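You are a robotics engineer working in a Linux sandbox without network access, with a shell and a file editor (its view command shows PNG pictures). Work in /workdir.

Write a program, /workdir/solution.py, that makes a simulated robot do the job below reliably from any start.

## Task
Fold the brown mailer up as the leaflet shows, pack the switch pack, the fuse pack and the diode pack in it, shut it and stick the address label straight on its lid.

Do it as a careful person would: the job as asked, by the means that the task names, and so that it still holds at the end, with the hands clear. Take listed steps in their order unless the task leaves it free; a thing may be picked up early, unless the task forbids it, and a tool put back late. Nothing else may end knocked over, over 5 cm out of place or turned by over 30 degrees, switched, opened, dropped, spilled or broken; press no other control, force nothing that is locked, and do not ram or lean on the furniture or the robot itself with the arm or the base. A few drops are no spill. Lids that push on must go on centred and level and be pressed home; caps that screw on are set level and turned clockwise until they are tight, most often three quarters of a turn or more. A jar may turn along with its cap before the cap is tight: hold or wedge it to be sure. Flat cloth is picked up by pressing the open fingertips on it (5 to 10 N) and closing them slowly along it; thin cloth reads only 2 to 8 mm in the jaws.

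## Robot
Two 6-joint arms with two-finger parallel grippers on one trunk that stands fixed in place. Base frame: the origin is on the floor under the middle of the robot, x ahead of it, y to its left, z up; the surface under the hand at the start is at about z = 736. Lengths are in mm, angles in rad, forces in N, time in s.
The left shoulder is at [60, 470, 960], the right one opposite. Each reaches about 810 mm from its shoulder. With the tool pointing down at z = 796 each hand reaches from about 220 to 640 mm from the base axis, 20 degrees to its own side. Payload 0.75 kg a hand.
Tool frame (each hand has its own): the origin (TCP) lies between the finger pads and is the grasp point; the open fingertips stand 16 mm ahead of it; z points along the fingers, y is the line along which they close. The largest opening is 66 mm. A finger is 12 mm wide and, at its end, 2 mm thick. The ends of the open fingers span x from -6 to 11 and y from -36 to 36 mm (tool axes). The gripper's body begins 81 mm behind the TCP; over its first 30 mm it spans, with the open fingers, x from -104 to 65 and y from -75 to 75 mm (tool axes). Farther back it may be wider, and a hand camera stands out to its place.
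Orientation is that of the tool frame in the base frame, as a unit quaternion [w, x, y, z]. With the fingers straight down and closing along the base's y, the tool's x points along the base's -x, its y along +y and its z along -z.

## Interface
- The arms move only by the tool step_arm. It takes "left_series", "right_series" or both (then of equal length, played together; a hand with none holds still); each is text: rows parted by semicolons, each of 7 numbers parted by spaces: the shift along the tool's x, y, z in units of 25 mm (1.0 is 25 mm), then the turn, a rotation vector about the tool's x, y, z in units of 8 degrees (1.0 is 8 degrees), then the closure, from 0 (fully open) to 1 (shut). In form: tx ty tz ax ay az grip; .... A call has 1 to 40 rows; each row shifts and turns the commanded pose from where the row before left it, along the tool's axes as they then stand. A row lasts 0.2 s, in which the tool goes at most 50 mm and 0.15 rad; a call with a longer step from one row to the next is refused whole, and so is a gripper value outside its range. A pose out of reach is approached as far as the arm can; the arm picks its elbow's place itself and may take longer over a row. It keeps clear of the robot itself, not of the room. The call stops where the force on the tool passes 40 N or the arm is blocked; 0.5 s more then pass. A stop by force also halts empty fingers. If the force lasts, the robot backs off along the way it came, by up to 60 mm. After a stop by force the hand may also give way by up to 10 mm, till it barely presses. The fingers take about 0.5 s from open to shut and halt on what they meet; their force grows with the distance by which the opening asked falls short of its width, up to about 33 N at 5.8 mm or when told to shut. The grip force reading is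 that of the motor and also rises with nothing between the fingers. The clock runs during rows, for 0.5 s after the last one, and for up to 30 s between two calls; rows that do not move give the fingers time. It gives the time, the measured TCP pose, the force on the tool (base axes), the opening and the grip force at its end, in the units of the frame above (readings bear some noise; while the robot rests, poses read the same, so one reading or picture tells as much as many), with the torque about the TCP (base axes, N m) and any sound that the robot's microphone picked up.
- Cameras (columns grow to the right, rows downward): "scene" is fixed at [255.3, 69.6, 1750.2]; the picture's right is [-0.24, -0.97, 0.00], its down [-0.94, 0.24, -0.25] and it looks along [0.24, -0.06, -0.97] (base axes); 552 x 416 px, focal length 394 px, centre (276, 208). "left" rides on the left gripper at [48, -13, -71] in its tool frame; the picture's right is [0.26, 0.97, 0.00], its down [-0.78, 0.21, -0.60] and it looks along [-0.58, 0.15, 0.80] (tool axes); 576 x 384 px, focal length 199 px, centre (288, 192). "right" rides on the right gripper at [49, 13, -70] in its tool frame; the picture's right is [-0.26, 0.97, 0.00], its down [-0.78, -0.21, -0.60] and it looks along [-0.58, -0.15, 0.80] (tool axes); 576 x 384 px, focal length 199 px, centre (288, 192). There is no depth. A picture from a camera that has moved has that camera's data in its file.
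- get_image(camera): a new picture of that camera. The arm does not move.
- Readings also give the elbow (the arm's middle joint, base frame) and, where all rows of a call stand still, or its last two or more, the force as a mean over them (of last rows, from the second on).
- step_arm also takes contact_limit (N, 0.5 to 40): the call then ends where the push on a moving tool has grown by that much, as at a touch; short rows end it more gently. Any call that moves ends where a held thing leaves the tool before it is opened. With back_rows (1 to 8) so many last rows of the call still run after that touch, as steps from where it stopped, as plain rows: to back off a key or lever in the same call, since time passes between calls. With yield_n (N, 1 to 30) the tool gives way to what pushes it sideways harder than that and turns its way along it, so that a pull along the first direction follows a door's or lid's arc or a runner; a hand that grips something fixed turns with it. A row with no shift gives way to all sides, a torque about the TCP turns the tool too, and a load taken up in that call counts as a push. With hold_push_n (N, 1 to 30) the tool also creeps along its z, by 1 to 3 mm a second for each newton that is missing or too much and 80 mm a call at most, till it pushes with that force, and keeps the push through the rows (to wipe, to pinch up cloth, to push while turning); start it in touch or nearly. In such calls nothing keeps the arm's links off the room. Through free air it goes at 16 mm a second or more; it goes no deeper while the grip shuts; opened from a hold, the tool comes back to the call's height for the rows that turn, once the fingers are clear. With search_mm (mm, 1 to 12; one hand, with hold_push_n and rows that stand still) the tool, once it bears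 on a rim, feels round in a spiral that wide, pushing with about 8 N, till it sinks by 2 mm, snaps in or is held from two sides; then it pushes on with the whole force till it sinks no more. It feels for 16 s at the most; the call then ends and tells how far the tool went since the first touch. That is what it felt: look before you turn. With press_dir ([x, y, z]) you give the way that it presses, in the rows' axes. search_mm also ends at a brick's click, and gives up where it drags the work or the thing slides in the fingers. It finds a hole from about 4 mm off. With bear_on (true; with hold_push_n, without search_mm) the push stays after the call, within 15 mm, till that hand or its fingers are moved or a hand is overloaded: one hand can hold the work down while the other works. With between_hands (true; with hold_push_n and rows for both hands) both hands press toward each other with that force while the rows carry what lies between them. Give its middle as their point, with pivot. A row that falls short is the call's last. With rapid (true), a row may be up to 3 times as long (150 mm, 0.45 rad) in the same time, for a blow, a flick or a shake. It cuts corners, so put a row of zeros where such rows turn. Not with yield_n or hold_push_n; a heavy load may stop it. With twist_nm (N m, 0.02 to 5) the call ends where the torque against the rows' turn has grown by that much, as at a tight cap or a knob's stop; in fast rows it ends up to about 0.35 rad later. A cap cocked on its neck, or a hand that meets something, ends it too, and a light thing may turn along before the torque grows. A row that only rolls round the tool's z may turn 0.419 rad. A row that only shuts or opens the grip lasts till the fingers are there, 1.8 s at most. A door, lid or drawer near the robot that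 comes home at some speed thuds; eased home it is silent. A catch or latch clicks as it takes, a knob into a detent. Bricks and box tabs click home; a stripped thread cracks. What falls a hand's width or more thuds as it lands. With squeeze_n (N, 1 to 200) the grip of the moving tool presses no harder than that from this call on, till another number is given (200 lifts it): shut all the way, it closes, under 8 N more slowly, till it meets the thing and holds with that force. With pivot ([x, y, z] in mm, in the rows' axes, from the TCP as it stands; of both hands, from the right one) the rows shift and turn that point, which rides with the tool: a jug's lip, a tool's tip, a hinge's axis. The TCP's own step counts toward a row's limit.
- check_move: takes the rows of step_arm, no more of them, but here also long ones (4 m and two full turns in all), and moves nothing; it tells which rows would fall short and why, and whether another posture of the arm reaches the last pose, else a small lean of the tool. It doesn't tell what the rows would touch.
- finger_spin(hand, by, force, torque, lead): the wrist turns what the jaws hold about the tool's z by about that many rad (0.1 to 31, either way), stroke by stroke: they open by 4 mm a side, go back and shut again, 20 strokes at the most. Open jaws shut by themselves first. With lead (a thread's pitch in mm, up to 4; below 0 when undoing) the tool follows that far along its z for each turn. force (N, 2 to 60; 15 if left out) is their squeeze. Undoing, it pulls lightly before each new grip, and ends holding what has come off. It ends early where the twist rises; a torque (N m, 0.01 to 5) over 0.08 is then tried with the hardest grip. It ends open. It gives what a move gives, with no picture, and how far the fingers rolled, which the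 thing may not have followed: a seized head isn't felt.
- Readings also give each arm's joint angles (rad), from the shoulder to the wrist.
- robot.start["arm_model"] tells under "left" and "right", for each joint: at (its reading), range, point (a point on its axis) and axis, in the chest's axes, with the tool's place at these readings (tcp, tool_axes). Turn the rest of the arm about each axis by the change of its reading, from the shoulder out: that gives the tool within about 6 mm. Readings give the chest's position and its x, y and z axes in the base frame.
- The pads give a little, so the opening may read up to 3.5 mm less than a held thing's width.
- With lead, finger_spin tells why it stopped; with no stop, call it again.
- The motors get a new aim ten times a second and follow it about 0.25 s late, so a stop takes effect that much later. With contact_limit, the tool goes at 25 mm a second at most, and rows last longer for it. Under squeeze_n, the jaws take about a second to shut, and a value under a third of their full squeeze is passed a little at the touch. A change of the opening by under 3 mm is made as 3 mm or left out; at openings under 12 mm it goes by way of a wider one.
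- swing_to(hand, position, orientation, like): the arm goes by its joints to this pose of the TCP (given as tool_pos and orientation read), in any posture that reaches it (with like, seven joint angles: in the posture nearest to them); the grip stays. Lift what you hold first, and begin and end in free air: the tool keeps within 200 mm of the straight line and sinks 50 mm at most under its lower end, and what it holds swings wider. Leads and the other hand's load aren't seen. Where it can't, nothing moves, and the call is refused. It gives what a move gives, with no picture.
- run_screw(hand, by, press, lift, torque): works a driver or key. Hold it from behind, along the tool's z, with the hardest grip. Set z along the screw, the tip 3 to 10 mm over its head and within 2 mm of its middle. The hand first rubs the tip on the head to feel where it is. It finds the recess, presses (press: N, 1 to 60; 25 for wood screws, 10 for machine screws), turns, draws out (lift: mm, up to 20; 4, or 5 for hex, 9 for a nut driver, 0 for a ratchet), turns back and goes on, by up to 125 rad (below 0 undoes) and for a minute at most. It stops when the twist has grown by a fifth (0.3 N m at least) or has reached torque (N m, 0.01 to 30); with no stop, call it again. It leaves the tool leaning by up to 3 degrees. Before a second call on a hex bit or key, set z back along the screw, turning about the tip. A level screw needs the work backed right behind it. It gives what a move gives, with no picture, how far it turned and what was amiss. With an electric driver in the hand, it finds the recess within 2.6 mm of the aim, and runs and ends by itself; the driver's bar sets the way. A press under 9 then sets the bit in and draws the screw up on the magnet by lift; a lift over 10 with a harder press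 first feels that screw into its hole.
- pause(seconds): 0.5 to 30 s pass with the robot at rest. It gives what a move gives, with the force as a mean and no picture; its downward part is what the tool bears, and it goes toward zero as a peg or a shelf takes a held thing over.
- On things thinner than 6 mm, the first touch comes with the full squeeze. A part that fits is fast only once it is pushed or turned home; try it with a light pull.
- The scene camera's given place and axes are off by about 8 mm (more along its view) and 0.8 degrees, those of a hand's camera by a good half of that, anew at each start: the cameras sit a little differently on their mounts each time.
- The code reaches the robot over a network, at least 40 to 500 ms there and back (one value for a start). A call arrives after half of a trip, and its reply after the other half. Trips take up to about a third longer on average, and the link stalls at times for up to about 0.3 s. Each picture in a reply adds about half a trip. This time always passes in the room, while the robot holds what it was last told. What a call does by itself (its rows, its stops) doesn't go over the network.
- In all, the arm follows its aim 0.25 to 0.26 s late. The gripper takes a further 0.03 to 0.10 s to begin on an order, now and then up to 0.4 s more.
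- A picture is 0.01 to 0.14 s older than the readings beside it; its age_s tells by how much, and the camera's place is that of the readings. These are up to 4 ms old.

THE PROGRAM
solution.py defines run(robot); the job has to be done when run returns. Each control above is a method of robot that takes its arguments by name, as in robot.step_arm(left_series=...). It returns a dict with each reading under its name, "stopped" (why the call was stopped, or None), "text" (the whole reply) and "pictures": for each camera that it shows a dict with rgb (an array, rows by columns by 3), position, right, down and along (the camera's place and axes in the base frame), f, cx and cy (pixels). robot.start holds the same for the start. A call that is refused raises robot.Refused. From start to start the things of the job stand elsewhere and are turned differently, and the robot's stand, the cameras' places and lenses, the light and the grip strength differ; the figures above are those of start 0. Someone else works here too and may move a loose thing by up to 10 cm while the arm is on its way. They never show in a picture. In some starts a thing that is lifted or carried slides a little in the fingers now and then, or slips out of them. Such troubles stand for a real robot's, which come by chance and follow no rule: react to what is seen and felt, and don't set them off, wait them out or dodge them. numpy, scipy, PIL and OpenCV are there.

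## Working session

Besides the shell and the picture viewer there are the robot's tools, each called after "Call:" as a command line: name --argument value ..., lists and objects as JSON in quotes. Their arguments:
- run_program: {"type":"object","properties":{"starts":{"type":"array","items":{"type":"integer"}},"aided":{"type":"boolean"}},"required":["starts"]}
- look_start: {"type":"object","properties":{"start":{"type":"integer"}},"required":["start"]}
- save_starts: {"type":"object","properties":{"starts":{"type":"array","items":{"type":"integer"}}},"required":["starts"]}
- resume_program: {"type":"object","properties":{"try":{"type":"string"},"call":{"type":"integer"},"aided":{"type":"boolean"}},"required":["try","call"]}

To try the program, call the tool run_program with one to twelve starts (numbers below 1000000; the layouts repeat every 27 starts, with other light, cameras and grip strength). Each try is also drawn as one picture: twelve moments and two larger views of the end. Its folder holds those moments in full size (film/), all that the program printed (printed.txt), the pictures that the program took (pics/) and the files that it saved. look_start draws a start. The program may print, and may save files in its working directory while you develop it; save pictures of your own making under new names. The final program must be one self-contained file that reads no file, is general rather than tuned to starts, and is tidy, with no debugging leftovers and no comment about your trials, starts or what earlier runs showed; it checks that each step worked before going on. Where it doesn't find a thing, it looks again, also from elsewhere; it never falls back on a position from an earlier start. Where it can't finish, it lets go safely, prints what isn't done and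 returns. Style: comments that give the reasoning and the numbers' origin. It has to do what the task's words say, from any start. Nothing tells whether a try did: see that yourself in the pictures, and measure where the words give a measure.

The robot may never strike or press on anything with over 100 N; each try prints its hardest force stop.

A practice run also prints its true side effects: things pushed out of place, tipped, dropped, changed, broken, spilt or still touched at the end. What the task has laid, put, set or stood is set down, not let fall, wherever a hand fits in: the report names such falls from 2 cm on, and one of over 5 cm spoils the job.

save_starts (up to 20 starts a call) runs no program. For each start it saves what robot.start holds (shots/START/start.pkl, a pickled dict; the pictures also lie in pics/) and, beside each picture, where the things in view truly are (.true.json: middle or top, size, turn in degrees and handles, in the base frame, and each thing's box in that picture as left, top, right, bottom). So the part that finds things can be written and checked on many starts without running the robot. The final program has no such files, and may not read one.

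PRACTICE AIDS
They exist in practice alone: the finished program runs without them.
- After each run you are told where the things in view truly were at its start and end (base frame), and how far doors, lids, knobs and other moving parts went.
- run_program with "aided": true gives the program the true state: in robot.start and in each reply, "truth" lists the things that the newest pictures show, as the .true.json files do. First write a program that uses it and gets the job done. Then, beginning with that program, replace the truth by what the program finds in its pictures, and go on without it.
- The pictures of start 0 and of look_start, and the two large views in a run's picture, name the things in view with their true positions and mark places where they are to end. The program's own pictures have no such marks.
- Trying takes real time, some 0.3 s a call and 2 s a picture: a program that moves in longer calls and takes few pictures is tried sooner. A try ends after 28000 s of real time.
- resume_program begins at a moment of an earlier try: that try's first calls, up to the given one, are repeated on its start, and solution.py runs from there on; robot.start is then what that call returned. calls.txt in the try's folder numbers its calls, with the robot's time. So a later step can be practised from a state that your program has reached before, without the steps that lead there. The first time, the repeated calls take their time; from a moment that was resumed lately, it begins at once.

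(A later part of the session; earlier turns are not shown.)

```bash
cd /workdir && python3 - <<'E'
exec(open('dev/ed.py').read())
sub('70','''    flat, first = shape.angles[f'{side} outer wall'] < 22, not shape.locked(opposite(side))
    stages = ROLL[1:] if not flat else ROLL[:5] + ROLL[3:1:-1] if first else ROLL
''','''    angle = shape.angles[f'{side} outer wall']
    flat, first = angle < 22, not shape.locked(opposite(side))
    if flat:
        stages = ROLL[:5] + ROLL[3:1:-1] if first else ROLL
    else:
        stages = ((np.clip(angle - 10, 18, 40), 110, 0), 36, 13, 60), *ROLL[2:]
''')
sub('70',"((45, 96, 0), 35, 15, 46)","((45, 96, 0), 35, 15, 50)")
sub('65','''        self.take_hold(worker)
        if lift:
            self.rig.move(*[Path(holder.arm).by(-lift * Z, 30).wait(0.4, push=hold.push) for holder, hold in zip(holders, holds)])
''','''        try:
            self.take_hold(worker)
        finally:
            if lift:  # let go while it is tipped, the mailer would fall on its back
                self.rig.move(*[Path(holder.arm).by(-lift * Z, 30).wait(0.4, push=hold.push) for holder, hold in zip(holders, holds)])
''')
E
cat src/75_packing.py src/80_fetching.py; awk '$1>=700' runs/131_start61/log.txt | grep -v SAVED | cut -c1-160
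```

```text
# ---------------------------------------------------------------------------
# The packs and the label
# ---------------------------------------------------------------------------
# A grip is the tool's pose in the frame of a thing, which lies in the middle
# of its top.  Grips take the place of the axes in a stroke's ways.

TRAY = Mailer().bent({name: 90 for name in NAMES if 'wall' in name or 'ear' in name})
NOWHERE = Mailer(shift(1e4 * X))  # for strokes that are not told in the mailer's frame
# The packs go in side by side, in this order, and close together, as the lid's wings need the room at both ends.
# For each: the x at which it enters, the x at which it ends, and how far above the floor it is let go.
# No finger fits between two packs, so the tips stay just above the neighbour's top.
PACK_PLACES = {'switch pack': (-32, -32, 3), 'fuse pack': (14, 2, 8), 'diode pack': (41, 37, 8)}
# Where the leaflet has the label, on the outside of the lid.
LABEL_PLACE = turn(X, 180, (0, 82, 0)) @ shift(18 * X)
LABEL_SLOPE = 13  # of the hand that takes the label; any flatter, and it would meet the table


def grips(spots, azimuths, elevations, rolls):
    ways = all_ways(spots, azimuths, elevations, rolls)
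    return ways._replace(axes=placed(ways.axes, TIP, ways.spot), finger=np.where(ways.axes[:, 2, 1] > 0, -1, 1))


def pack_grips():
    """Across the pack, leaning along it: in the box the hand has to lean away from the lid."""
    return grips([(x, 0, -7) for x in (-14, -7, 0, 7, 14)], (0, 180), (67, 71, 75, 79, 83), [0])


def any_grips():
    """Across the pack, leaning far along it or a little to its side."""
    ways = grips([(0, 0, -10)], range(0, 360, 90), (55, 65, 75, 85), range(0, 360, 90))
    return some(ways, abs(ways.axes[:, 1, 1]) > 0.95)


def label_grips():
    """On the edge that overhangs the feeder."""
    ways = grips([(x, -14, 0) for x in (-26, 0, 26)], np.arange(-150, -29, 15), [LABEL_SLOPE], (90, 270))
    return some(ways, abs(ways.spot[:, 0] + 34 * ways.axes[:, 0, 2]) < 13)


def height_of(name):
    return PACK_HEIGHT if name in PACKS else LABEL_HEIGHT


def width_of(name):
    return PACKS[name][1] if name in PACKS else 0.0


def taking(name, ways):
    """Pick a thing up.  This is told in a frame on the table under it.  The label is drawn off its feeder forward."""
    width, pose = width_of(name), shift(height_of(name) * Z)
    away = 10 * Z if name in PACKS else 14 * Z - 12 * Y

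    def keys_for(shape, ways):
        around = Key(pose @ ways.axes, width + 22, shape, speed=30)
        held = around._replace(gap=max(width - 8, 0), wait=1.4)
        clear = held._replace(tool=shift(away) @ held.tool, wait=0.0)
        return [backed_off(around, 55, 5), backed_off(around, 18, 0), around, held, clear, backed_off(clear, 0, 40)]

    return Stroke(NOWHERE, ways._replace(cost=np.zeros(len(ways.cost))), keys_for, picking=True)


def pack_place(name):
    return lying(PACK_PLACES[name][1], 4, CARD + PACK_HEIGHT, 90)


def either_way(ways):
    """Each grip twice: follow is by how much the thing is turned where it ends."""
    turns = np.repeat([0, 180], len(ways.cost))
    return some(ways, np.tile(np.arange(len(ways.cost)), 2))._replace(follow=turns, cost=np.zeros(len(turns)))


def stow_pack(name, ways, toll):
    """Lower a pack into the box and move it to its place, which pushes its neighbour along."""
    width, (entry, end, hover) = width_of(name), PACK_PLACES[name]
    walls = [f'{side} {part}' for side in SIDES for part in ('wall top', 'inner wall')]

    def keys_for(shape, ways):
        def key(x):
            # The fingers widen upward, so near a wall the hand has to lean away from it.
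            lean = turn(Y, -1.5 * np.sign(x) * max(abs(x) + width / 2 - 50, 0))
            pose = shift([x, 4, CARD + PACK_HEIGHT + hover]) @ lean @ turn(Z, 90 + ways.follow)
            return Key(pose @ ways.axes, width - 8, shape, walls, 20)

        entered, down = key(entry), key(end)
        free = down._replace(gap=width + 6, wait=0.8)
        return [backed_off(entered, 45, 45 - hover), backed_off(entered, 0, 22 - hover), entered, down, free,
                backed_off(free, 0, 20)._replace(speed=40), backed_off(free, 45, 45)._replace(gap=OPEN)]

    return Task([Stroke(TRAY, either_way(ways), keys_for, toll=toll)])


def stick_label(shape, ways, toll):
    """Lay the label on the lid, far edge first, so steeply that the lower finger clears the box.  The other
    hand presses it on, well away from the fingers that hold it.  Then these let go and slide out."""
    def keys_for(shape, ways):
        held = ways.axes @ turn(X, LABEL_SLOPE * ways.finger, TIP)
        # Held aslant, the label bends partly along the fingertips' edge, which turns it by up to 3 degrees.
        place = shape.frame['lid'] @ LABEL_PLACE @ turn(Z, ways.follow - 3.3 * held[:, 0, 2])
        tip = apply(held, TIP) * LEVEL
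        length = LABEL[1] / 2 - tip[:, 1:2]
        # The far edge is kept level: a label that lands on a corner twists as it is flattened.
        tilt = np.degrees(np.arcsin(sind(27) / np.maximum(held[:, 1, 2], 0.65)))
        # The hand swings down about that edge.  It gives some slack, as a pull would turn the label in the fingers.
        tips = [tip + (length * (1 - cosd(slope)) + slack) * Y + length * sind(slope) * Z
                for slope, slack in zip(np.linspace(tilt[:, None] + 3, np.degrees(6 / length), 4), (0, 1, 2, 2.5))]
        arc = [Key(place @ placed(turn(X, -tilt) @ held, TIP, point), 0, shape, NAMES, 12) for point in tips]
        free = arc[-1]._replace(tool=arc[-1].tool @ shift(-7 * np.outer(ways.finger, Y)), gap=14.0, wait=0.4)
        out = free._replace(tool=shift(-30 * unit(free.tool[:, :3, 2] * LEVEL)) @ free.tool, wait=0.0)
        return [backed_off(arc[0], 0, 32), backed_off(arc[0], 0, 12), *arc, free, out, backed_off(out, 50, 20)]

    ways, place = either_way(ways), shape.frame['lid'] @ LABEL_PLACE
    # Upside down the label is as straight, but it is better if it reads like the print on the lid.
    ways = ways._replace(spot=apply(place @ turn(Z, ways.follow) @ ways.axes, TIP), cost=ways.follow / 60)
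    spots = apply(place, [(x, y, 0) for x in (-22, 0, 22) for y in (-14, 14)])
    return Task([Stroke(shape, ways, keys_for, toll=toll), pressing(shape, spots, push=-8 * Z)], no_nearer_than(27))


def press_label(shape, pose):
    """Dab the label down all over; rubbing would drag the box along."""
    spots = apply(pose, [(x, y, 0) for x in (0, 14, 28, -14, -28) for y in (0, 16, -16)])

    def keys_for(shape, ways):
        dabs = [Key(touching(ways.axes, 1, 0, spot, -Z), 0, shape, speed=25, push=-7 * Z, wait=0.4) for spot in spots]
        hops = [key for dab in dabs for key in (backed_off(dab, 0, 8), dab, backed_off(dab, 0, 8))]
        return [backed_off(dabs[0], 20, 25), *hops, backed_off(dabs[0], 60, 10)._replace(gap=OPEN)]

    return Task([Stroke(shape, all_ways(spots[:1], ALL_ROUND[::2], (54, 68, 80), UPPER_ROLLS), keys_for)])


def delivery(shape, name, ways, toll):
    return stow_pack(name, ways, toll) if name in PACKS else stick_label(shape, ways, toll)


def only(chosen):
    """A toll that leaves a stroke to one arm."""
    return lambda arm, ways, stations: 0 if arm is chosen else np.inf


def blocking(shape, stations, balls):
    """By station and set of balls: inf where the mailer is in their way, else 0."""
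    balls = moved_balls(inverse(stations)[:, None], balls.reshape(-1, 4)).reshape(len(stations), *balls.shape)
    return np.where((shape.distance(balls[..., :3]) - balls[..., 3]).min(-1) > 20, 0, np.inf)
# ---------------------------------------------------------------------------
# Fetching and packing
# ---------------------------------------------------------------------------

PACK_SQUEEZE = 12  # the packs are light cartons
# The arms can work together only with the mailer near this point; the flat blank reaches 270 mm from its bottom's middle.
WORK_CENTRE, WORK_RADIUS = (380, -130), 320


class Packer(Handler):
    def anchor(self, name):
        return self.things[name] @ shift(-height_of(name) * Z)

    def errand(self, shape, name):
        """The delivery of a thing that has yet to be picked up.  That has its own cost, and needs room."""
        def toll(arm, ways, stations):
            stroke = taking(name, ways)
            return (way_costs(self.room, arm, stroke, anchor[None]) / 2
                    + blocking(shape, stations, swept_balls(arm, stroke, slice(None), anchor)))

        anchor = self.anchor(name)
        return delivery(shape, name, taking(name, pack_grips() if name in PACKS else label_grips()).ways, toll)

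    def want(self, name):
        self.wanted = name
        self.room.put_packs(self.things, name)

    def fetch(self, name):
        """Slide the mailer to where it can take the thing, then pick that up with the grip that suits."""
        self.want(name)
        task = self.errand(self.shape, name)
        suitable, anyhow = taking(name, task.strokes[0].ways), taking(name, any_grips())
        if self.within_reach(name, suitable):
            arm, stroke, way, _ = self.arrange(task)[0]
            self.pick_up(name, Part(arm, taking(name, some(stroke.ways, [way])), 0, self.anchor(name)))
            return
        for move, *how in ((self.carry_over, anyhow, suitable, 60, 360),
                           (self.draw_out, pressing(NOWHERE, [PACK_HEIGHT * Z], push=-9 * Z), anyhow, 50, 0)):
            if name in PACKS and (parts := self.new_place(name, *how)):
                needed = np.vstack([swept_balls(*part) for part in parts])[None]
                self.arrange(stow_pack(name, pack_grips(), lambda arm, ways, stations: blocking(self.shape, stations, needed)))
                return move(name, *parts)
        raise Setback(f'the {name} is out of reach')

    def within_reach(self, name, stroke):
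        return any(np.isfinite(way_costs(self.room, arm, stroke, self.anchor(name)[None])).any() for arm in self.rig.arms)

    def pick_up(self, name, part):
        """The thing is looked at again from close by."""
        arm, rig, first = part.arm, self.rig, self.keys(part)[0]
        self.deploy({arm: (arm.solve(first.tool), first.gap)})
        if name in PACKS:
            score, pose = spot_closely(rig.view(arm), name, ON_TABLE, part.anchor @ shift(PACK_HEIGHT * Z))
            if score < SURE:
                del self.things[name]
                raise Setback(f'the {name} is not where it was')
            part, rig.squeeze = part._replace(anchor=pose @ shift(-PACK_HEIGHT * Z)), PACK_SQUEEZE
        keys = self.keys(part)
        self.reach_in(part)
        rig.move(self.path(part, keys[2:3]))
        arm.load = Load(name, some(part.stroke.ways, [part.way]), width_of(name), part.anchor)
        rig.move(self.path(part, keys[3:4]))
        if arm.reading('gripper_width') > arm.load.width + 4:
            self.let_go(arm)
            rig.move(Path(arm).wait(0.8, gap=keys[2].gap))
            raise Setback(f'the {name} is askew in the hand')
        rig.move(self.path(part, keys[4:]))
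        del self.things[name]

    def new_place(self, name, stroke, then, spread, turning, nuisance=lambda spots: 0):
        """Find a place to which the stroke can bring a pack, turning it by up to that much, and
        at which the next stroke can take it.  Gives the parts for both places, or nothing."""
        old, room = self.anchor(name), self.room
        spots = old @ lying(*self.random.normal(0, spread, (2, 3000)), 0, self.random.uniform(0, turning, 3000))
        balls = moved_balls(spots, np.array([[0, 0, 0, 50.0]]))
        if not turning:  # the pack is slid, so nothing may lie between
            balls = np.hstack([balls, (balls + np.r_[old[:3, 3], 10]) / 2])
        spots = spots[(room.clearance(balls) > 0) & (room.from_edge[room.cells(balls[:, 0])] > 45)]
        costs = np.array([way_costs(room, arm, stroke, old[None]) + way_costs(room, arm, stroke, spots)
                          + (least_costs(room, arm, then, spots) + Stations.apart(spots, old) / 100 + nuisance(spots))[:, None]
                          for arm in self.rig.arms])
        if costs.min(initial=np.inf) == np.inf:
            return []
        arm, chosen, way = np.unravel_index(costs.argmin(), costs.shape)
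        return [Part(self.rig.arms[arm], stroke, way, anchor) for anchor in (old, spots[chosen])]

    def make_room(self):
        """Move the packs out of the space in which the blank is turned and folded, where that gains much."""
        def remoteness(poses):
            return norm(poses[..., :2, 3] - WORK_CENTRE)

        def nuisance(spots, least):
            worth = (remoteness(spots) > least) & (spots[:, 1, 3] > WORK_CENTRE[1]) & (self.mailer.distance(spots[:, :3, 3]) > 60)
            return np.where(worth, np.maximum(WORK_RADIUS + 60 - remoteness(spots), 0) / 12, np.inf)

        self.put_back()
        for name in PACKS.keys() - self.things.keys():
            self.find(name)
        for distance, name in sorted((remoteness(self.things[name]), name) for name in PACKS.keys() & self.things.keys()):
            self.want(name)
            if distance < WORK_RADIUS and (parts := self.new_place(name, taking(name, any_grips()), taking(name, pack_grips()),
                                                                   130, 360, partial(nuisance, least=distance + 55))):
                self.carry_over(name, *parts)
        self.want(None)
        self.park()
        self.look()
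        self.cleared = True

    def put_back(self):
        """Return what a hand holds to where it came from."""
        for arm in self.rig.arms:
            if arm.load:
                self.set_down(Part(arm, taking(arm.load.name, arm.load.grip), 0, arm.load.origin))

    def carry_over(self, name, start, end):
        self.pick_up(name, start)
        self.set_down(end)

    def draw_out(self, name, start, end):
        """Slide a pack that no grip reaches by a fingertip on its top."""
        arm = start.arm
        self.deploy({arm: (arm.solve(self.keys(start)[0].tool), 0)})
        self.take_hold(start)
        self.rig.move(self.path(end, [self.keys(end)[2]._replace(speed=30)]))
        self.things[name] = end.anchor @ shift(PACK_HEIGHT * Z)
        self.lift_off(arm)
        self.park()
        self.look()

    def set_down(self, part):
        """The reverse of picking up."""
        arm, keys = part.arm, self.keys(part)[::-1]
        self.travel({arm: (arm.solve(keys[0].tool), arm.gap)})
        self.rig.move(self.path(part, keys[:4]).wait(0.6))
        self.things[arm.load.name] = part.anchor @ shift(height_of(arm.load.name) * Z)
        self.let_go(arm)
        self.rig.move(self.path(part, keys[4:]))

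    def deliver(self, name):
        """Bring a pack or the label to its place, from wherever it has got to."""
        for _ in range(3):  # a pack may first have to be drawn out and turned
            if name in self.things:
                self.fetch(name)
        for arm in self.rig.arms:
            if arm.load and name in PACKS:
                self.perform(self.engage(stow_pack(name, arm.load.grip, only(arm))))
                self.let_go(arm)
            elif arm.load:
                self.apply_label(arm)
        pose = self.find(name)
        if name == 'label' and name not in self.things:
            self.perform(self.engage(press_label(self.shape, inverse(self.mailer.pose) @ pose)))
        if name not in self.things:
            self.delivered.add(name)

    def views_of(self, targets):
        """Ever more pictures: from where the cameras are, then from above each target."""
        yield from map(self.rig.view, self.rig.arms)
        self.park()
        yield self.rig.view()
        for target, arm in itertools.product(targets, self.rig.arms):
            for posture in self.viewpoints(arm, target, (200, 320), 60, (60, 88))[:1]:
                self.deploy({arm: (posture, OPEN)})
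                yield self.rig.view(arm)

    def find(self, name):
        """Look for a thing at its place in or on the mailer, and else wherever it may lie about."""
        place = self.mailer.pose @ pack_place(name) if name in PACKS else self.mailer.frame['lid'] @ LABEL_PLACE
        around = [place[:3, 3] + offset for offset in (0, 160 * Y, 160 * X, -160 * Y, -160 * X)]
        for view in self.views_of(around):
            score, pose = spot_closely(view, name, ON_CARD, place)
            if score > SURE:
                return pose
            score, pose = spot_loose(view, name, self.rig.table_z)
            if score > SURE:
                self.things[name] = pose
                return pose
        raise Setback(f'the {name} is not in sight')

    def apply_label(self, arm):
        """The label may have shifted in the fingers, so the scene camera checks it while it hovers over the lid."""
        rig, grip = self.rig, arm.load.grip
        worker, presser = self.arrange(stick_label(self.shape, grip, only(arm)))
        if not self.approach([worker]):
            raise Setback('the mailer has moved')
        meant = arm.tool() @ turn(X, -LABEL_SLOPE * grip.finger[0], TIP) @ inverse(grip.axes[0])
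        view = rig.view()
        score, found = spot_closely(view, 'label', ON_CARD, meant)
        if score < SURE:
            self.let_go(arm)
            raise Setback('the label is not in the hand')
        worker.stroke.ways.axes[worker.way] = inverse(fit_label(view, found)) @ meant @ grip.axes[0]
        self.take_hold(worker)
        keys = self.keys(worker)
        rig.move(self.path(worker, keys[3:-3]))
        self.travel({presser.arm: (presser.arm.solve(self.keys(presser)[0].tool), 0)})
        self.take_hold(presser)
        self.let_go(arm)
        rig.move(self.path(worker, keys[-3:]))
        self.lift_off(presser.arm)
701 1378s look 2 fit229 (403.5,61.1)/-29.2 F90 B90 lid92 tuck84 RBe90 RFe90 Ro90 Rt90 Ri90 Rw89 LBe90 LFe90 Lo90 Lt90 Li90 Lw93 |  d39/29
702 1381s drag (400.0,60.0)/-30.0
705 1381s look 2 fit396 (403.4,61.7)/-29.0 F90 B90 lid92 tuck84 RBe90 RFe90 Ro90 Rt90 Ri90 Rw89 LBe90 LFe90 Lo90 Lt90 Li90 Lw93 |  d39/29
716 1416s look 1 fit223 (405.0,60.6)/-28.6 F90 B90 lid92 tuck84 RBe90 RFe90 Ro90 Rt90 Ri90 Rw89 LBe90 LFe90 Lo90 Lt90 Li90 Lw93 |  d40/29
731 1444s DELIVER 658 label ERR677[ d23/16] D D pick712r seen[108, -187]/24 [-56,-45,99]/36/113
740 1463s look 1 fit159 (402.2,63.9)/-28.7 F90 B90 lid92 tuck84 RBe90 RFe90 Ro90 Rt90 Ri90 Rw89 LBe90 LFe90 Lo90 Lt90 Li90 Lw93 |  d36/29
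741 1463s DELIVER 731 label pick737r
741 1463s SETBACK the label is not in the hand.
743 1470s look 0 fit99 (405.1,63.7)/-29.2 F90 B90 lid92 tuck84 RBe90 RFe90 Ro90 Rt90 Ri90 Rw89 LBe90 LFe90 Lo90 Lt90 Li90 Lw93 |  d38/29
748 1480s look 2 fit594 (402.7,62.8)/-28.7 F90 B90 lid92 tuck84 RBe90 RFe90 Ro90 Rt90 Ri90 Rw89 LBe90 LFe90 Lo90 Lt90 Li90 Lw93 |  d37/29
749 1480s DELIVER 748 label seen[297, 92]/-11 [44,-110,101]/-22/86
749 1480s DELIVER 749 label
749 1480s SETBACK the label is out of reach.
751 1488s look 0 fit99 (405.3,63.4)/-29.3 F90 B90 lid92 tuck84 RBe90 RFe90 Ro90 Rt90 Ri90 Rw89 LBe90 LFe90 Lo90 Lt90 Li90 Lw93 |  d38/29
756 1497s look 2 fit641 (403.5,63.2)/-28.8 F90 B90 lid92 tuck86 RBe90 RFe90 Ro90 Rt90 Ri90 Rw89 LBe90 LFe90 Lo90 Lt90 Li90 Lw90 | 
756 1497s DELIVER 756 label
756 1497s SETBACK the label is out of reach.
758 1504s look 0 fit99 (405.2,63.7)/-29.1 F90 B90 lid92 tuck86 RBe90 RFe90 Ro90 Rt90 Ri90 Rw89 LBe90 LFe90 Lo90 Lt90 Li90 Lw90 | 
763 1515s look 2 fit620 (403.3,62.5)/-28.8 F90 B90 lid92 tuck83 RBe90 RFe90 Ro90 Rt90 Ri90 Rw92 LBe90 LFe90 Lo90 Lt90 Li90 Lw88 | 
763 1515s count:2750 < work:2736 < main:2931 < run:2883 GiveUp('6 tries to stick the label on have failed')
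```

```bash
cd /workdir && awk '$1>=630 && $1<=700' runs/131_start61/log.txt | grep -v SAVED | sed 's/F90 B90//; s/RBe90.*|/|/' | cut -c1-160; cd dev; python3 tr4.py 131_start61 668 692 | cut -c1-120
```

```text
636 1273s look 2 fit565 (392.5,97.7)/-58.4  lid92 tuck84 | 
636 1273s FOLD 599 shut lid t @614 > lid91 tuck88
645 1293s look 1 fit299 (391.5,97.1)/-58.2  lid92 tuck84 | 
658 1317s DELIVER 636 label pick642r seen[225, 112]/53 [90,-28,102]/3/44
663 1336s look 2 fit371 (393.6,97.9)/-58.8  lid92 tuck84 | 
677 1350s look 2 fit167 (396.8,76.5)/-41.9  lid92 tuck84 |  d23/16
681 1352s look 2 fit92 (396.4,54.1)/-30.1  lid92 tuck84 |  d44/28
682 1354s drag (400.0,60.0)/-30.0
685 1354s look 2 fit350 (391.0,38.7)/-31.0  lid92 tuck84 |  d59/27
690 1368s look 2 fit384 (390.8,39.7)/-31.1  lid92 tuck84 |  d58/27
668 M-2,-3,2/1/0 l -66,36,72 e0,1,0 f-15,-5,2 w0 r 63,-31,77 e-2,3,6 f0,-2,10 w0
669 M-2,-3,2/1/0 l -66,36,72 e0,1,0 f-15,-4,2 w0 r 64,-31,76 e-1,3,5 f-5,9,11 w0
670 M-2,-3,2/1/0 l -66,36,72 e0,1,0 f-15,-4,2 w0 r 65,-33,75 e0,2,4 f0,0,11 w0
671 M-2,-3,2/1/0 l -66,36,72 e0,1,0 f-14,-4,2 w0 r 65,-34,74 e0,1,3 f-2,8,11 w0
672 M-2,-3,2/1/0 l -66,36,66 e0,1,1 f-1,-1,13 w0 r 67,-33,70 e2,2,4 f-7,13,18 w0
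673 M-2,-3,2/1/0 l -66,34,66 e0,-1,0 f4,0,5 w0 r 66,-37,69 e1,-3,-1 f4,-4,4 w0
674 M-2,-3,2/1/0 l -55,5,66 e0,-3,0 f19,8,6 w0 r 94,-19,67 e2,-4,-2 f4,-17,7 w0
678 M-19,11,2/-16/0 l -60,2,66 e-2,-9,0 f14,2,7 w0 r 87,-35,65 e2,-4,-5 f-8,18,6 w0
682 M-28,35,2/-28/0 l -62,38,116 e1,0,7 f3,-3,-8 w0 r 67,-41,111 e0,-1,2 f1,16,-5 w0
686 M-31,50,2/-27/0 l -66,54,117 e1,0,7 f1,-1,-8 w0 r -64,-43,106 e1,-1,-4 f1,-14,1 w0
687 M-31,50,2/-27/0 l 67,39,120 e3,-1,10 f11,-1,-4 w0 r -64,-43,106 e1,-1,-4 f2,-14,1 w0
691 M-31,50,2/-27/0 l 66,38,119 e3,-1,9 f15,-4,-4 w0 r -65,-41,109 e0,1,0 f2,-13,0 w0
692 M-31,50,2/-27/0 l 63,40,108 e0,0,-2 f-1,-1,3 w0 r -65,-42,109 e0,1,0 f3,-14,-1 w0
```

View /workdir/runs/131_start61/film.png

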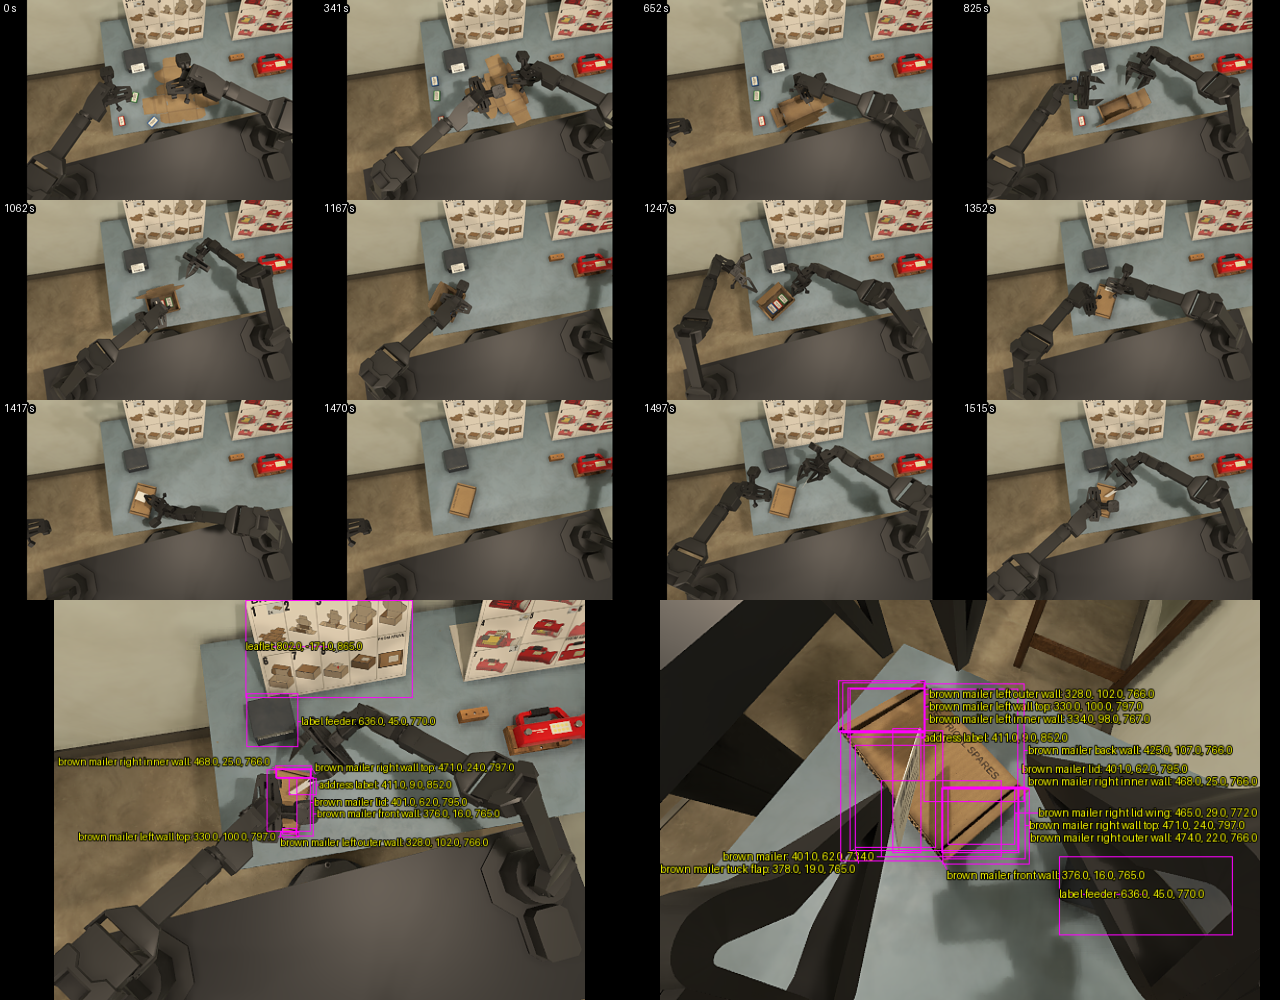

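```bash
cd /workdir/dev; cat lab.py | head -30; python3 tr4.py 131_start61 644 658 | cut -c1-120; python3 lab.py 131_start61 | head -24; grep -n '^6[45][0-9] ' ../runs/131_start61/calls.txt | cut -d: -f2 | tr '\n' ';'; ls ../runs/131_start61/pics | grep png | awk -F_ '$1>=636 && $1<=670' | tr '\n' ' '
```

```text
import sys,glob; sys.path[:0]=['/workdir']
from lib import *; from lp import entries
for d in sorted(glob.glob(f'/workdir/runs/{sys.argv[1]}*')):
    T={}
    for e in entries(d.split('/')[-1]).values():
        t={x['name']:x for x in e.get('truth') or []}
        if 'address label' in t and 'brown mailer' in t: T=t; P=e['mailer']
    if not T: continue
    m,l=T['brown mailer'],T['address label']; M=lying(*m['centre'],m['yaw']); p=apply(inverse(M),l['centre'])
    if norm(p[:2])<80: print(d[-11:],p.round(1),'yaw',round(float(wrap(l['yaw']-m['yaw'],180)),1),'tilt',l.get('tilt'),'est err',round(float(wrap(yaw_of(P[0])-m['yaw'])),1))
647 M-2,-1,2/0/0 r 46,2,123 e0,0,2 f2,-15,5 w0
648 M-2,-1,2/0/0 r 46,2,103 e0,0,1 f3,-15,6 w0
649 M-2,-1,2/0/0 r 46,2,92 e0,0,2 f2,-15,7 w0
650 M-2,-1,2/0/0 r 46,-3,79 e0,2,9 f2,-7,10 w0
651 M-2,-1,2/0/0 l -9,-13,109 e-1,1,0 f-10,-2,2 w0 r 46,-3,79 e0,2,10 f2,-6,10 w0
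652 M-2,-1,2/0/0 l -8,-14,108 e0,0,0 f-11,-2,3 w0 r 46,-3,79 e0,2,10 f1,-6,10 w0
653 M-2,-1,2/0/0 l 0,-14,72 e0,1,1 f-8,-1,4 w0 r 46,-3,79 e0,2,9 f2,-7,10 w0
654 M-2,-1,2/0/0 l -2,-15,65 e-2,-1,0 f3,0,11 w0 r 46,-3,79 e0,3,9 f2,-5,10 w0
655 M-2,-1,2/0/0 l -2,-15,65 e-2,-1,0 f2,0,11 w0 r 46,-3,79 e0,3,9 f1,-6,10 w0
656 M-2,-1,2/0/0 l -2,-15,65 e-2,-1,0 f2,1,11 w0 r 119,-26,114 e0,1,3 f-1,14,-9 w14
657 M-2,-1,2/0/0 l -10,-14,112 e0,1,4 f14,1,-5 w0 r 119,-26,114 e0,1,3 f-1,14,-9 w14
131_start61 [ 34.4 -41.5 118. ] yaw -45.0 tilt 93 est err -0.1
640 1285.6 s step_arm;641 1288.2 s step_arm;642 1290.2 s step_arm;643 1292.9 s step_arm;644 1293.0 s get_image;645 1293.1 s get_image;646 1293.6 s get_image;647 1295.0 s step_arm;648 1296.3 s step_arm;649 1298.3 s step_arm;650 1301.1 s step_arm;651 1305.1 s step_arm;652 1306.3 s step_arm;653 1307.7 s step_arm;654 1309.3 s step_arm;655 1310.3 s step_arm;656 1315.3 s step_arm;657 1317.3 s step_arm;658 1317.3 s get_image;659 1330.8 s step_arm;639_scene.png 640_right.png 642_scene.png 643_left.png 644_right.png 650_scene.png 651_left.png 664_scene.png 665_right.png 666_left.png 
```

```bash
cd /workdir/dev; cat lab2.py; python3 lab2.py 131_start61 2>&1 | head -20; cd ..; P=runs/131_start61/pics; python3 dev/sheet.py 2 1.2 $P/650_scene.png $P/651_left.png $P/664_scene.png $P/665_right.png; sed -n '/^LOOKS/,/^class Room/p' src/50_room.py
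```

```text
import sys,glob; sys.path[:0]=['/workdir']
from lib import *; from lp import entries
for d in sum([sorted(glob.glob(f'/workdir/runs/{a}*')) for a in sys.argv[1:]],[]):
    o=[];last=None
    for n,e in entries(d.split('/')[-1]).items():
        t={x['name']:x for x in e.get('truth') or []}
        if 'address label' in t and 'brown mailer' in t and e['call']=='step_arm' and e['mailer']:
            m,l=t['brown mailer'],t['address label']; P=e['mailer'][0]; p=apply(inverse(P),l['centre'])
            if norm(p[:2])<80:
                s=f"{p[2]:.0f}:{wrap(l['yaw']-yaw_of(P),180):.0f}/{l.get('tilt',0)} M{wrap(m['yaw']-yaw_of(P)):.0f}"
                if s!=last: o.append(s)
                last=s
    print(d[-11:],*o,sep='|')
131_start61|121:-40/93 M0|120:-44/91 M0
LOOKS = {name: [(size, colour), (np.multiply(size, (0.89, 0.74)), WHITE)] for (name, size), colour
         in zip(PACKS.items(), ((0.35, 0.6, 1.05), (1.5, 0.35, 0.27), (0.5, 0.9, 0.48)))}
LOOKS['label'] = [(LABEL, WHITE)]
ON_TABLE, ON_FEEDER, ON_CARD = (1.0, 1.0, 1.0), (0.5, 0.47, 0.45), (0.9, 0.62, 0.42)
SURE = 0.6  # a thing's picture correlates with its looks by more than this, and nothing else does


def hues(rgb, brightness):
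    """Two colour ratios and the brightness, with the given weight; all are 0 on the table."""
    red, green, blue = np.moveaxis(rgb, 2, 0)
    grey = rgb.mean(2)
    return np.dstack([(red - blue) / (grey + 0.1), (2 * green - red - blue) / (grey + 0.1), brightness * (grey - 1)])


def spot(view, name, ground, near, spread, yaws, cell):
    """Find a pack or the label by its looks on a ground of this colour; near is at the height of its top.
    Gives the correlation and the pose of its top."""
    width, brightness = (100, 3.0) if name == 'label' else (80, 0.4)

    def draw(yaw, ticks):
        local = apply(turn(Z, -yaw), np.stack(np.meshgrid(ticks, ticks, [0.0]), -1)[:, :, 0])
        rgb = np.full(local.shape, ground)
        for size, colour in LOOKS[name]:
            inside = (np.divide(size, 2) - abs(local[..., :2])).min(-1)
            rgb += (colour - rgb) * np.clip(inside / cell + 0.5, 0, 1)[..., None]
        return hues(cv2.GaussianBlur(rgb, (0, 0), 0.8), brightness)

    return best_match(view, hues(view.rgb, brightness), draw, width, np.asarray(near), spread, yaws, cell,
                      cv2.TM_CCOEFF_NORMED)


def spot_loose(view, name, table_z):
    """The same anywhere on the table.  The label's feeder faces the robot."""
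    if name in PACKS:
        return spot(view, name, ON_TABLE, (480, 0, table_z + PACK_HEIGHT), 390, range(0, 180, 10), 3)
    return spot(view, name, ON_FEEDER, (560, 100, table_z + LABEL_HEIGHT), 280, range(-175, 0, 5), 3)


def spot_closely(view, name, ground, guess, spread=25.0, turns=24):
    """The same for a thing whose pose is roughly known; it need not lie level."""
    score, view = 0.0, copy.copy(view)
    for spread, yaws, cell in ((spread, range(-turns, turns + 1, 4), 2.0), (3.0, np.arange(-4, 4.1, 0.5), 0.7)):
        eye, view.pose = view.pose, inverse(guess) @ view.pose
        score, found = spot(view, name, ground, np.zeros(3), spread, yaws, cell)
        guess, view.pose = guess @ found, eye
    return score, guess


def fit_label(view, pose):
    """Fit the label's outline against the card.  That tells its turn to about half a degree, and how it droops."""
    corners = rectangle_corners(LABEL)
    points = np.linspace(corners, np.roll(corners, -1, 0), 24)[2:-2].reshape(-1, 3)
    along = np.cross(Z, np.trunc(points / (*np.divide(LABEL, 2), 1)))
    steps, drift = np.arange(-2, 2.1, 0.25), np.zeros(6)
    stiffness = np.diag(0.15 / np.r_[np.radians([3, 3, 30]), 30, 30, 1]) ** 2  # px of noise over the doubts
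    for _ in range(4):
        point = apply(pose, points)
        pixel, normal, slope = view.edges(point, rotate(pose, along))
        blue = sample(view.rgb[..., 2], pixel[:, None] + normal[:, None] * steps[:, None])
        fall = np.maximum(-np.gradient(blue, axis=1), 1e-4) ** 3
        on_card = sample(view.warmth, pixel + 3 * normal) > 0.45
        if on_card.mean() < 0.4:
            break
        offset = (fall @ steps / fall.sum(1))[on_card]
        # The white is overexposed, which pushes all edges outward alike.
        jacobian = edge_wrenches(Edges(None, point, pixel, normal, slope, None), pose)[on_card]
        step, _ = robust_step(jacobian, offset - np.median(offset), 0.2, stiffness, drift)
        pose, drift = pose @ nudge(step), drift + step
    return pose


def disc(radius):
    return cv2.getStructuringElement(cv2.MORPH_ELLIPSE, (2 * int(radius) + 1,) * 2)


def morph(mask, operation, radius):
    return cv2.morphologyEx(mask.astype(np.uint8), operation, disc(radius)) > 0


def rectangle_corners(size, z=0.0):
    return np.array([(-1, -1, 1), (1, -1, 1), (1, 1, 1), (-1, 1, 1)]) * [size[0] / 2, size[1] / 2, z]


class Room:
```

```bash
cd /workdir; cat dev/x_lab.py; cat > dev/x_lab2.py <<'E'
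exec(open('/workdir/dev/x_job.py').read().split('def main')[0])
def main(robot):
    b=begin(robot,Job); move=Rig.move; f=Packer.apply_label
    def m(s,*p):
        move(s,*p)
        if 'MOCK' not in globals(): [s.view(a) for a in (*s.arms,None)]; log('L',tpk(b,'label'))
    def g(b,arm):
        Rig.move=m
        try: f(b,arm)
        finally: Rig.move=move
    Packer.apply_label=g
    trace(Handler,'arrange',lambda b,r,*a,**k:' '.join(map(wstr,r)))
    b.deliver('label')
E
./go.sh x_lab2 131_start61/state_636
```

```text
exec(open('/workdir/dev/opts.py').read())
_al=Job.apply_label
def al(b,arm):
    mv=Rig.move; th=Job.take_hold
    def m(s,*p):
        global CALL_ROWS
        CALL_ROWS=40 if len(p)==1 and p[0].arm is arm and 7<len(p[0].rows)<25 and apply(arm.tool(),TIP)[2]<s.table_z+105 and arm.load else 40
        mv(s,*p)
    def t(b,*p):
        if p[0].arm is not arm: [b.rig.view(a) for a in b.rig.arms]
        th(b,*p)
        if p[0].arm is not arm: [b.rig.view(a) for a in b.rig.arms]
    Rig.move=m; _al(b,arm); Rig.move=mv
    b.rig.view(b.rig.other(arm)); b.park(); b.rig.view(); log('LABEL',tpk(b,'label'),'rel',wrap(SPY.truth['address label']['yaw']-SPY.truth['brown mailer']['yaw'],180)); raise SystemExit('test')
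Job.apply_label=al
def main(robot):
    b=begin(robot,Job); b.work(); b.finish()
636 1273s arrange R@[44,-12,64] az-30 el13 r90 f0 L@[-4,-12,64] az180 el68 r135 f0
642 1287s arrange R@[44,-12,64] az-30 el13 r90 f0 L@[-4,-12,64] az180 el68 r135 f0
655 1317s arrange L@[18,2,64] az180 el80 r135 f0
656 1323s engage L@[18,2,64] az180 el80 r135 f0
665 1354s DELIVER 636 label pick642r seen[18, 2]/-0 [139,130,76]/-33/0 @656
```

Call:
resume_program --try "131_start61" --call 636 --aided true

```text
start 61: the program crashed; ended at 1319 s after 61 calls; force stops 0; side effects: wp label is still touched; picture: runs/141_start61/film.png
truly, at the start (base frame, mm): brown mailer middle [351.0, -141.0, 734.0], turned -96.0 degrees; switch pack middle [277.0, 38.0, 741.0], turned -58.0 degrees; brown mailer inside top [355.0, -141.0, 736.0], turned -96.0 degrees; fuse pack middle [323.0, 204.0, 741.0], turned -1.0 degrees; diode pack middle [436.0, 105.0, 741.0], turned -26.0 degrees; address label middle [576.0, 47.0, 808.0], turned -91.0 degrees; brown mailer left inner wall middle [371.0, 42.0, 734.0], turned to -0.0 degrees (shut 90.0, open 0.0); brown mailer left wall top middle [367.0, 8.0, 734.0], turned to -0.0 degrees (shut 90.0, open 0.0); brown mailer left outer wall middle [363.0, -27.0, 734.0], turned to -0.0 degrees (shut 90.0, open 0.0); brown mailer front wall middle [269.0, -132.0, 734.0], turned to 0.0 degrees (shut 90.0, open 0.0); brown mailer left back ear middle [443.0, -48.0, 734.0], turned to 0.0 degrees (shut 90.0, open 0.0); brown mailer left front ear middle [281.0, -31.0, 734.0], turned to -0.0 degrees (shut 90.0, open 0.0); brown mailer back wall middle [434.0, -150.0, 734.0], turned to -0.0 degrees (shut 90.0, open 0.0); brown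 mailer right front ear middle [259.0, -234.0, 734.0], turned to -0.0 degrees (shut 90.0, open 0.0); brown mailer right outer wall middle [339.0, -255.0, 734.0], turned to -0.0 degrees (shut 90.0, open 0.0); label feeder middle [636.0, 45.0, 770.0], turned -91.0 degrees
truly, at the end (base frame, mm): address label middle [421.0, 8.0, 828.0], turned -62.0 degrees; brown mailer lid middle [391.0, 98.0, 795.0], turned to 91.5 degrees (shut 90.0, open 0.0); brown mailer right wall top middle [433.0, 30.0, 797.0], turned to 88.6 degrees (shut 90.0, open 0.0); brown mailer left wall top middle [348.0, 166.0, 798.0], turned to 83.5 degrees (shut 90.0, open 0.0); brown mailer tuck flap middle [349.0, 72.0, 765.0], turned to 88.1 degrees (shut 90.0, open 0.0); brown mailer front wall middle [347.0, 70.0, 765.0], turned to 89.2 degrees (shut 90.0, open 0.0); brown mailer right outer wall middle [435.0, 27.0, 766.0], turned to 89.6 degrees (shut 90.0, open 0.0); brown mailer right lid wing middle [430.0, 37.0, 772.0], turned to 90.3 degrees (shut 90.0, open 0.0); brown mailer right inner wall middle [431.0, 33.0, 767.0], turned to 90.7 degrees (shut 90.0, open 0.0); brown mailer left lid wing middle [354.0, 160.0, 772.0], turned to 89.6 degrees (shut 90.0, open 0.0); brown mailer left inner wall middle [350.0, 163.0, 767.0], turned to 95.8 degrees (shut 90.0, open 0.0); brown mailer back wall middle [434.0, 124.0, 766.0], turned to 91.2 degrees (shut 90.0, open 0.0); brown mailer left outer wall middle [347.0, 169.0, 766.0], turned to 89.6 degrees (shut 90.0, open 0.0); label feeder middle [636.0, 45.0, 770.0], turned -91.0 degrees; leaflet middle [802.0, -171.0, 865.0], turned -93.0 degrees
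truly, parts that move: brown mailer left inner wall turns from 90 (shut) to 0 (open) degrees: -0 at the start, -0 to 96.9 on the way, 95.8 at the end; brown mailer left wall top turns from 90 (shut) to 0 (open) degrees: -0 at the start, -0 to 83.6 on the way, 83.5 at the end; brown mailer left outer wall turns from 90 (shut) to 0 (open) degrees: -0 at the start, -0 to 90.4 on the way, 89.6 at the end; brown mailer front wall turns from 90 (shut) to 0 (open) degrees: 0 at the start, 0 to 136.9 on the way, 89.2 at the end; brown mailer left back ear turns from 90 (shut) to 0 (open) degrees: 0 at the start, -0.9 to 144 on the way, 89.5 at the end; brown mailer left front ear turns from 90 (shut) to 0 (open) degrees: -0 at the start, -3 to 133.4 on the way, 89.4 at the end; brown mailer back wall turns from 90 (shut) to 0 (open) degrees: -0 at the start, -0 to 139.4 on the way, 91.2 at the end; brown mailer right front ear turns from 90 (shut) to 0 (open) degrees: -0 at the start, -2.9 to 127 on the way, 89.4 at the end
test
```

```bash
cd /workdir && N=30 ./l.sh 141; ls runs/141_start61/pics | grep png | tr '\n' ' ' | sed 's/.png//g'
```

```text
636 1274s arrange R@[44,-12,64] az-30 el13 r90 f0 L@[-4,-12,64] az180 el68 r135 f0
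642 1287s arrange R@[44,-12,64] az-30 el13 r90 f0 L@[-4,-12,64] az180 el68 r135 f0
646 1290s L [17,4,111]/3/43
653 1292s L [16,6,118]/4/44
657 1294s L [16,6,96]/4/44
661 1296s L [16,6,86]/4/44
664 1296s L [16,6,86]/4/44
668 1300s L [16,4,79]/0/44
672 1304s L [16,4,79]/0/44
676 1306s L [16,4,79]/0/43
680 1308s L [16,5,79]/-4/45
684 1309s L [16,5,78]/1/43
688 1311s L [16,5,78]/1/43
692 1316s L [91,-23,97]/-3/44
696 1318s L [91,-23,96]/-4/44
697 1318s DELIVER 636 label pick642r seen[226, 110]/53 [90,-22,96]/-4/44
692_left 700_left 701_right 702_scene 703_scene 704_right 705_scene 707_left 708_right 709_scene 711_left 712_right 713_scene 715_left 716_right 717_scene 718_left 719_right 720_scene 722_left 723_right 724_scene 726_left 727_right 728_scene 730_left 731_right 732_scene 734_left 735_right 736_scene 738_left 739_right 740_scene 742_left 743_right 744_scene 746_left 747_right 748_scene 750_left 751_right 752_scene 753_left 
```

```bash
cd /workdir; P=runs/141_start61/pics; python3 dev/sheet.py 3 0.9 $P/719_right.png $P/723_right.png $P/739_right.png $P/730_left.png $P/734_left.png $P/738_left.png
```

```text
(no output)
```

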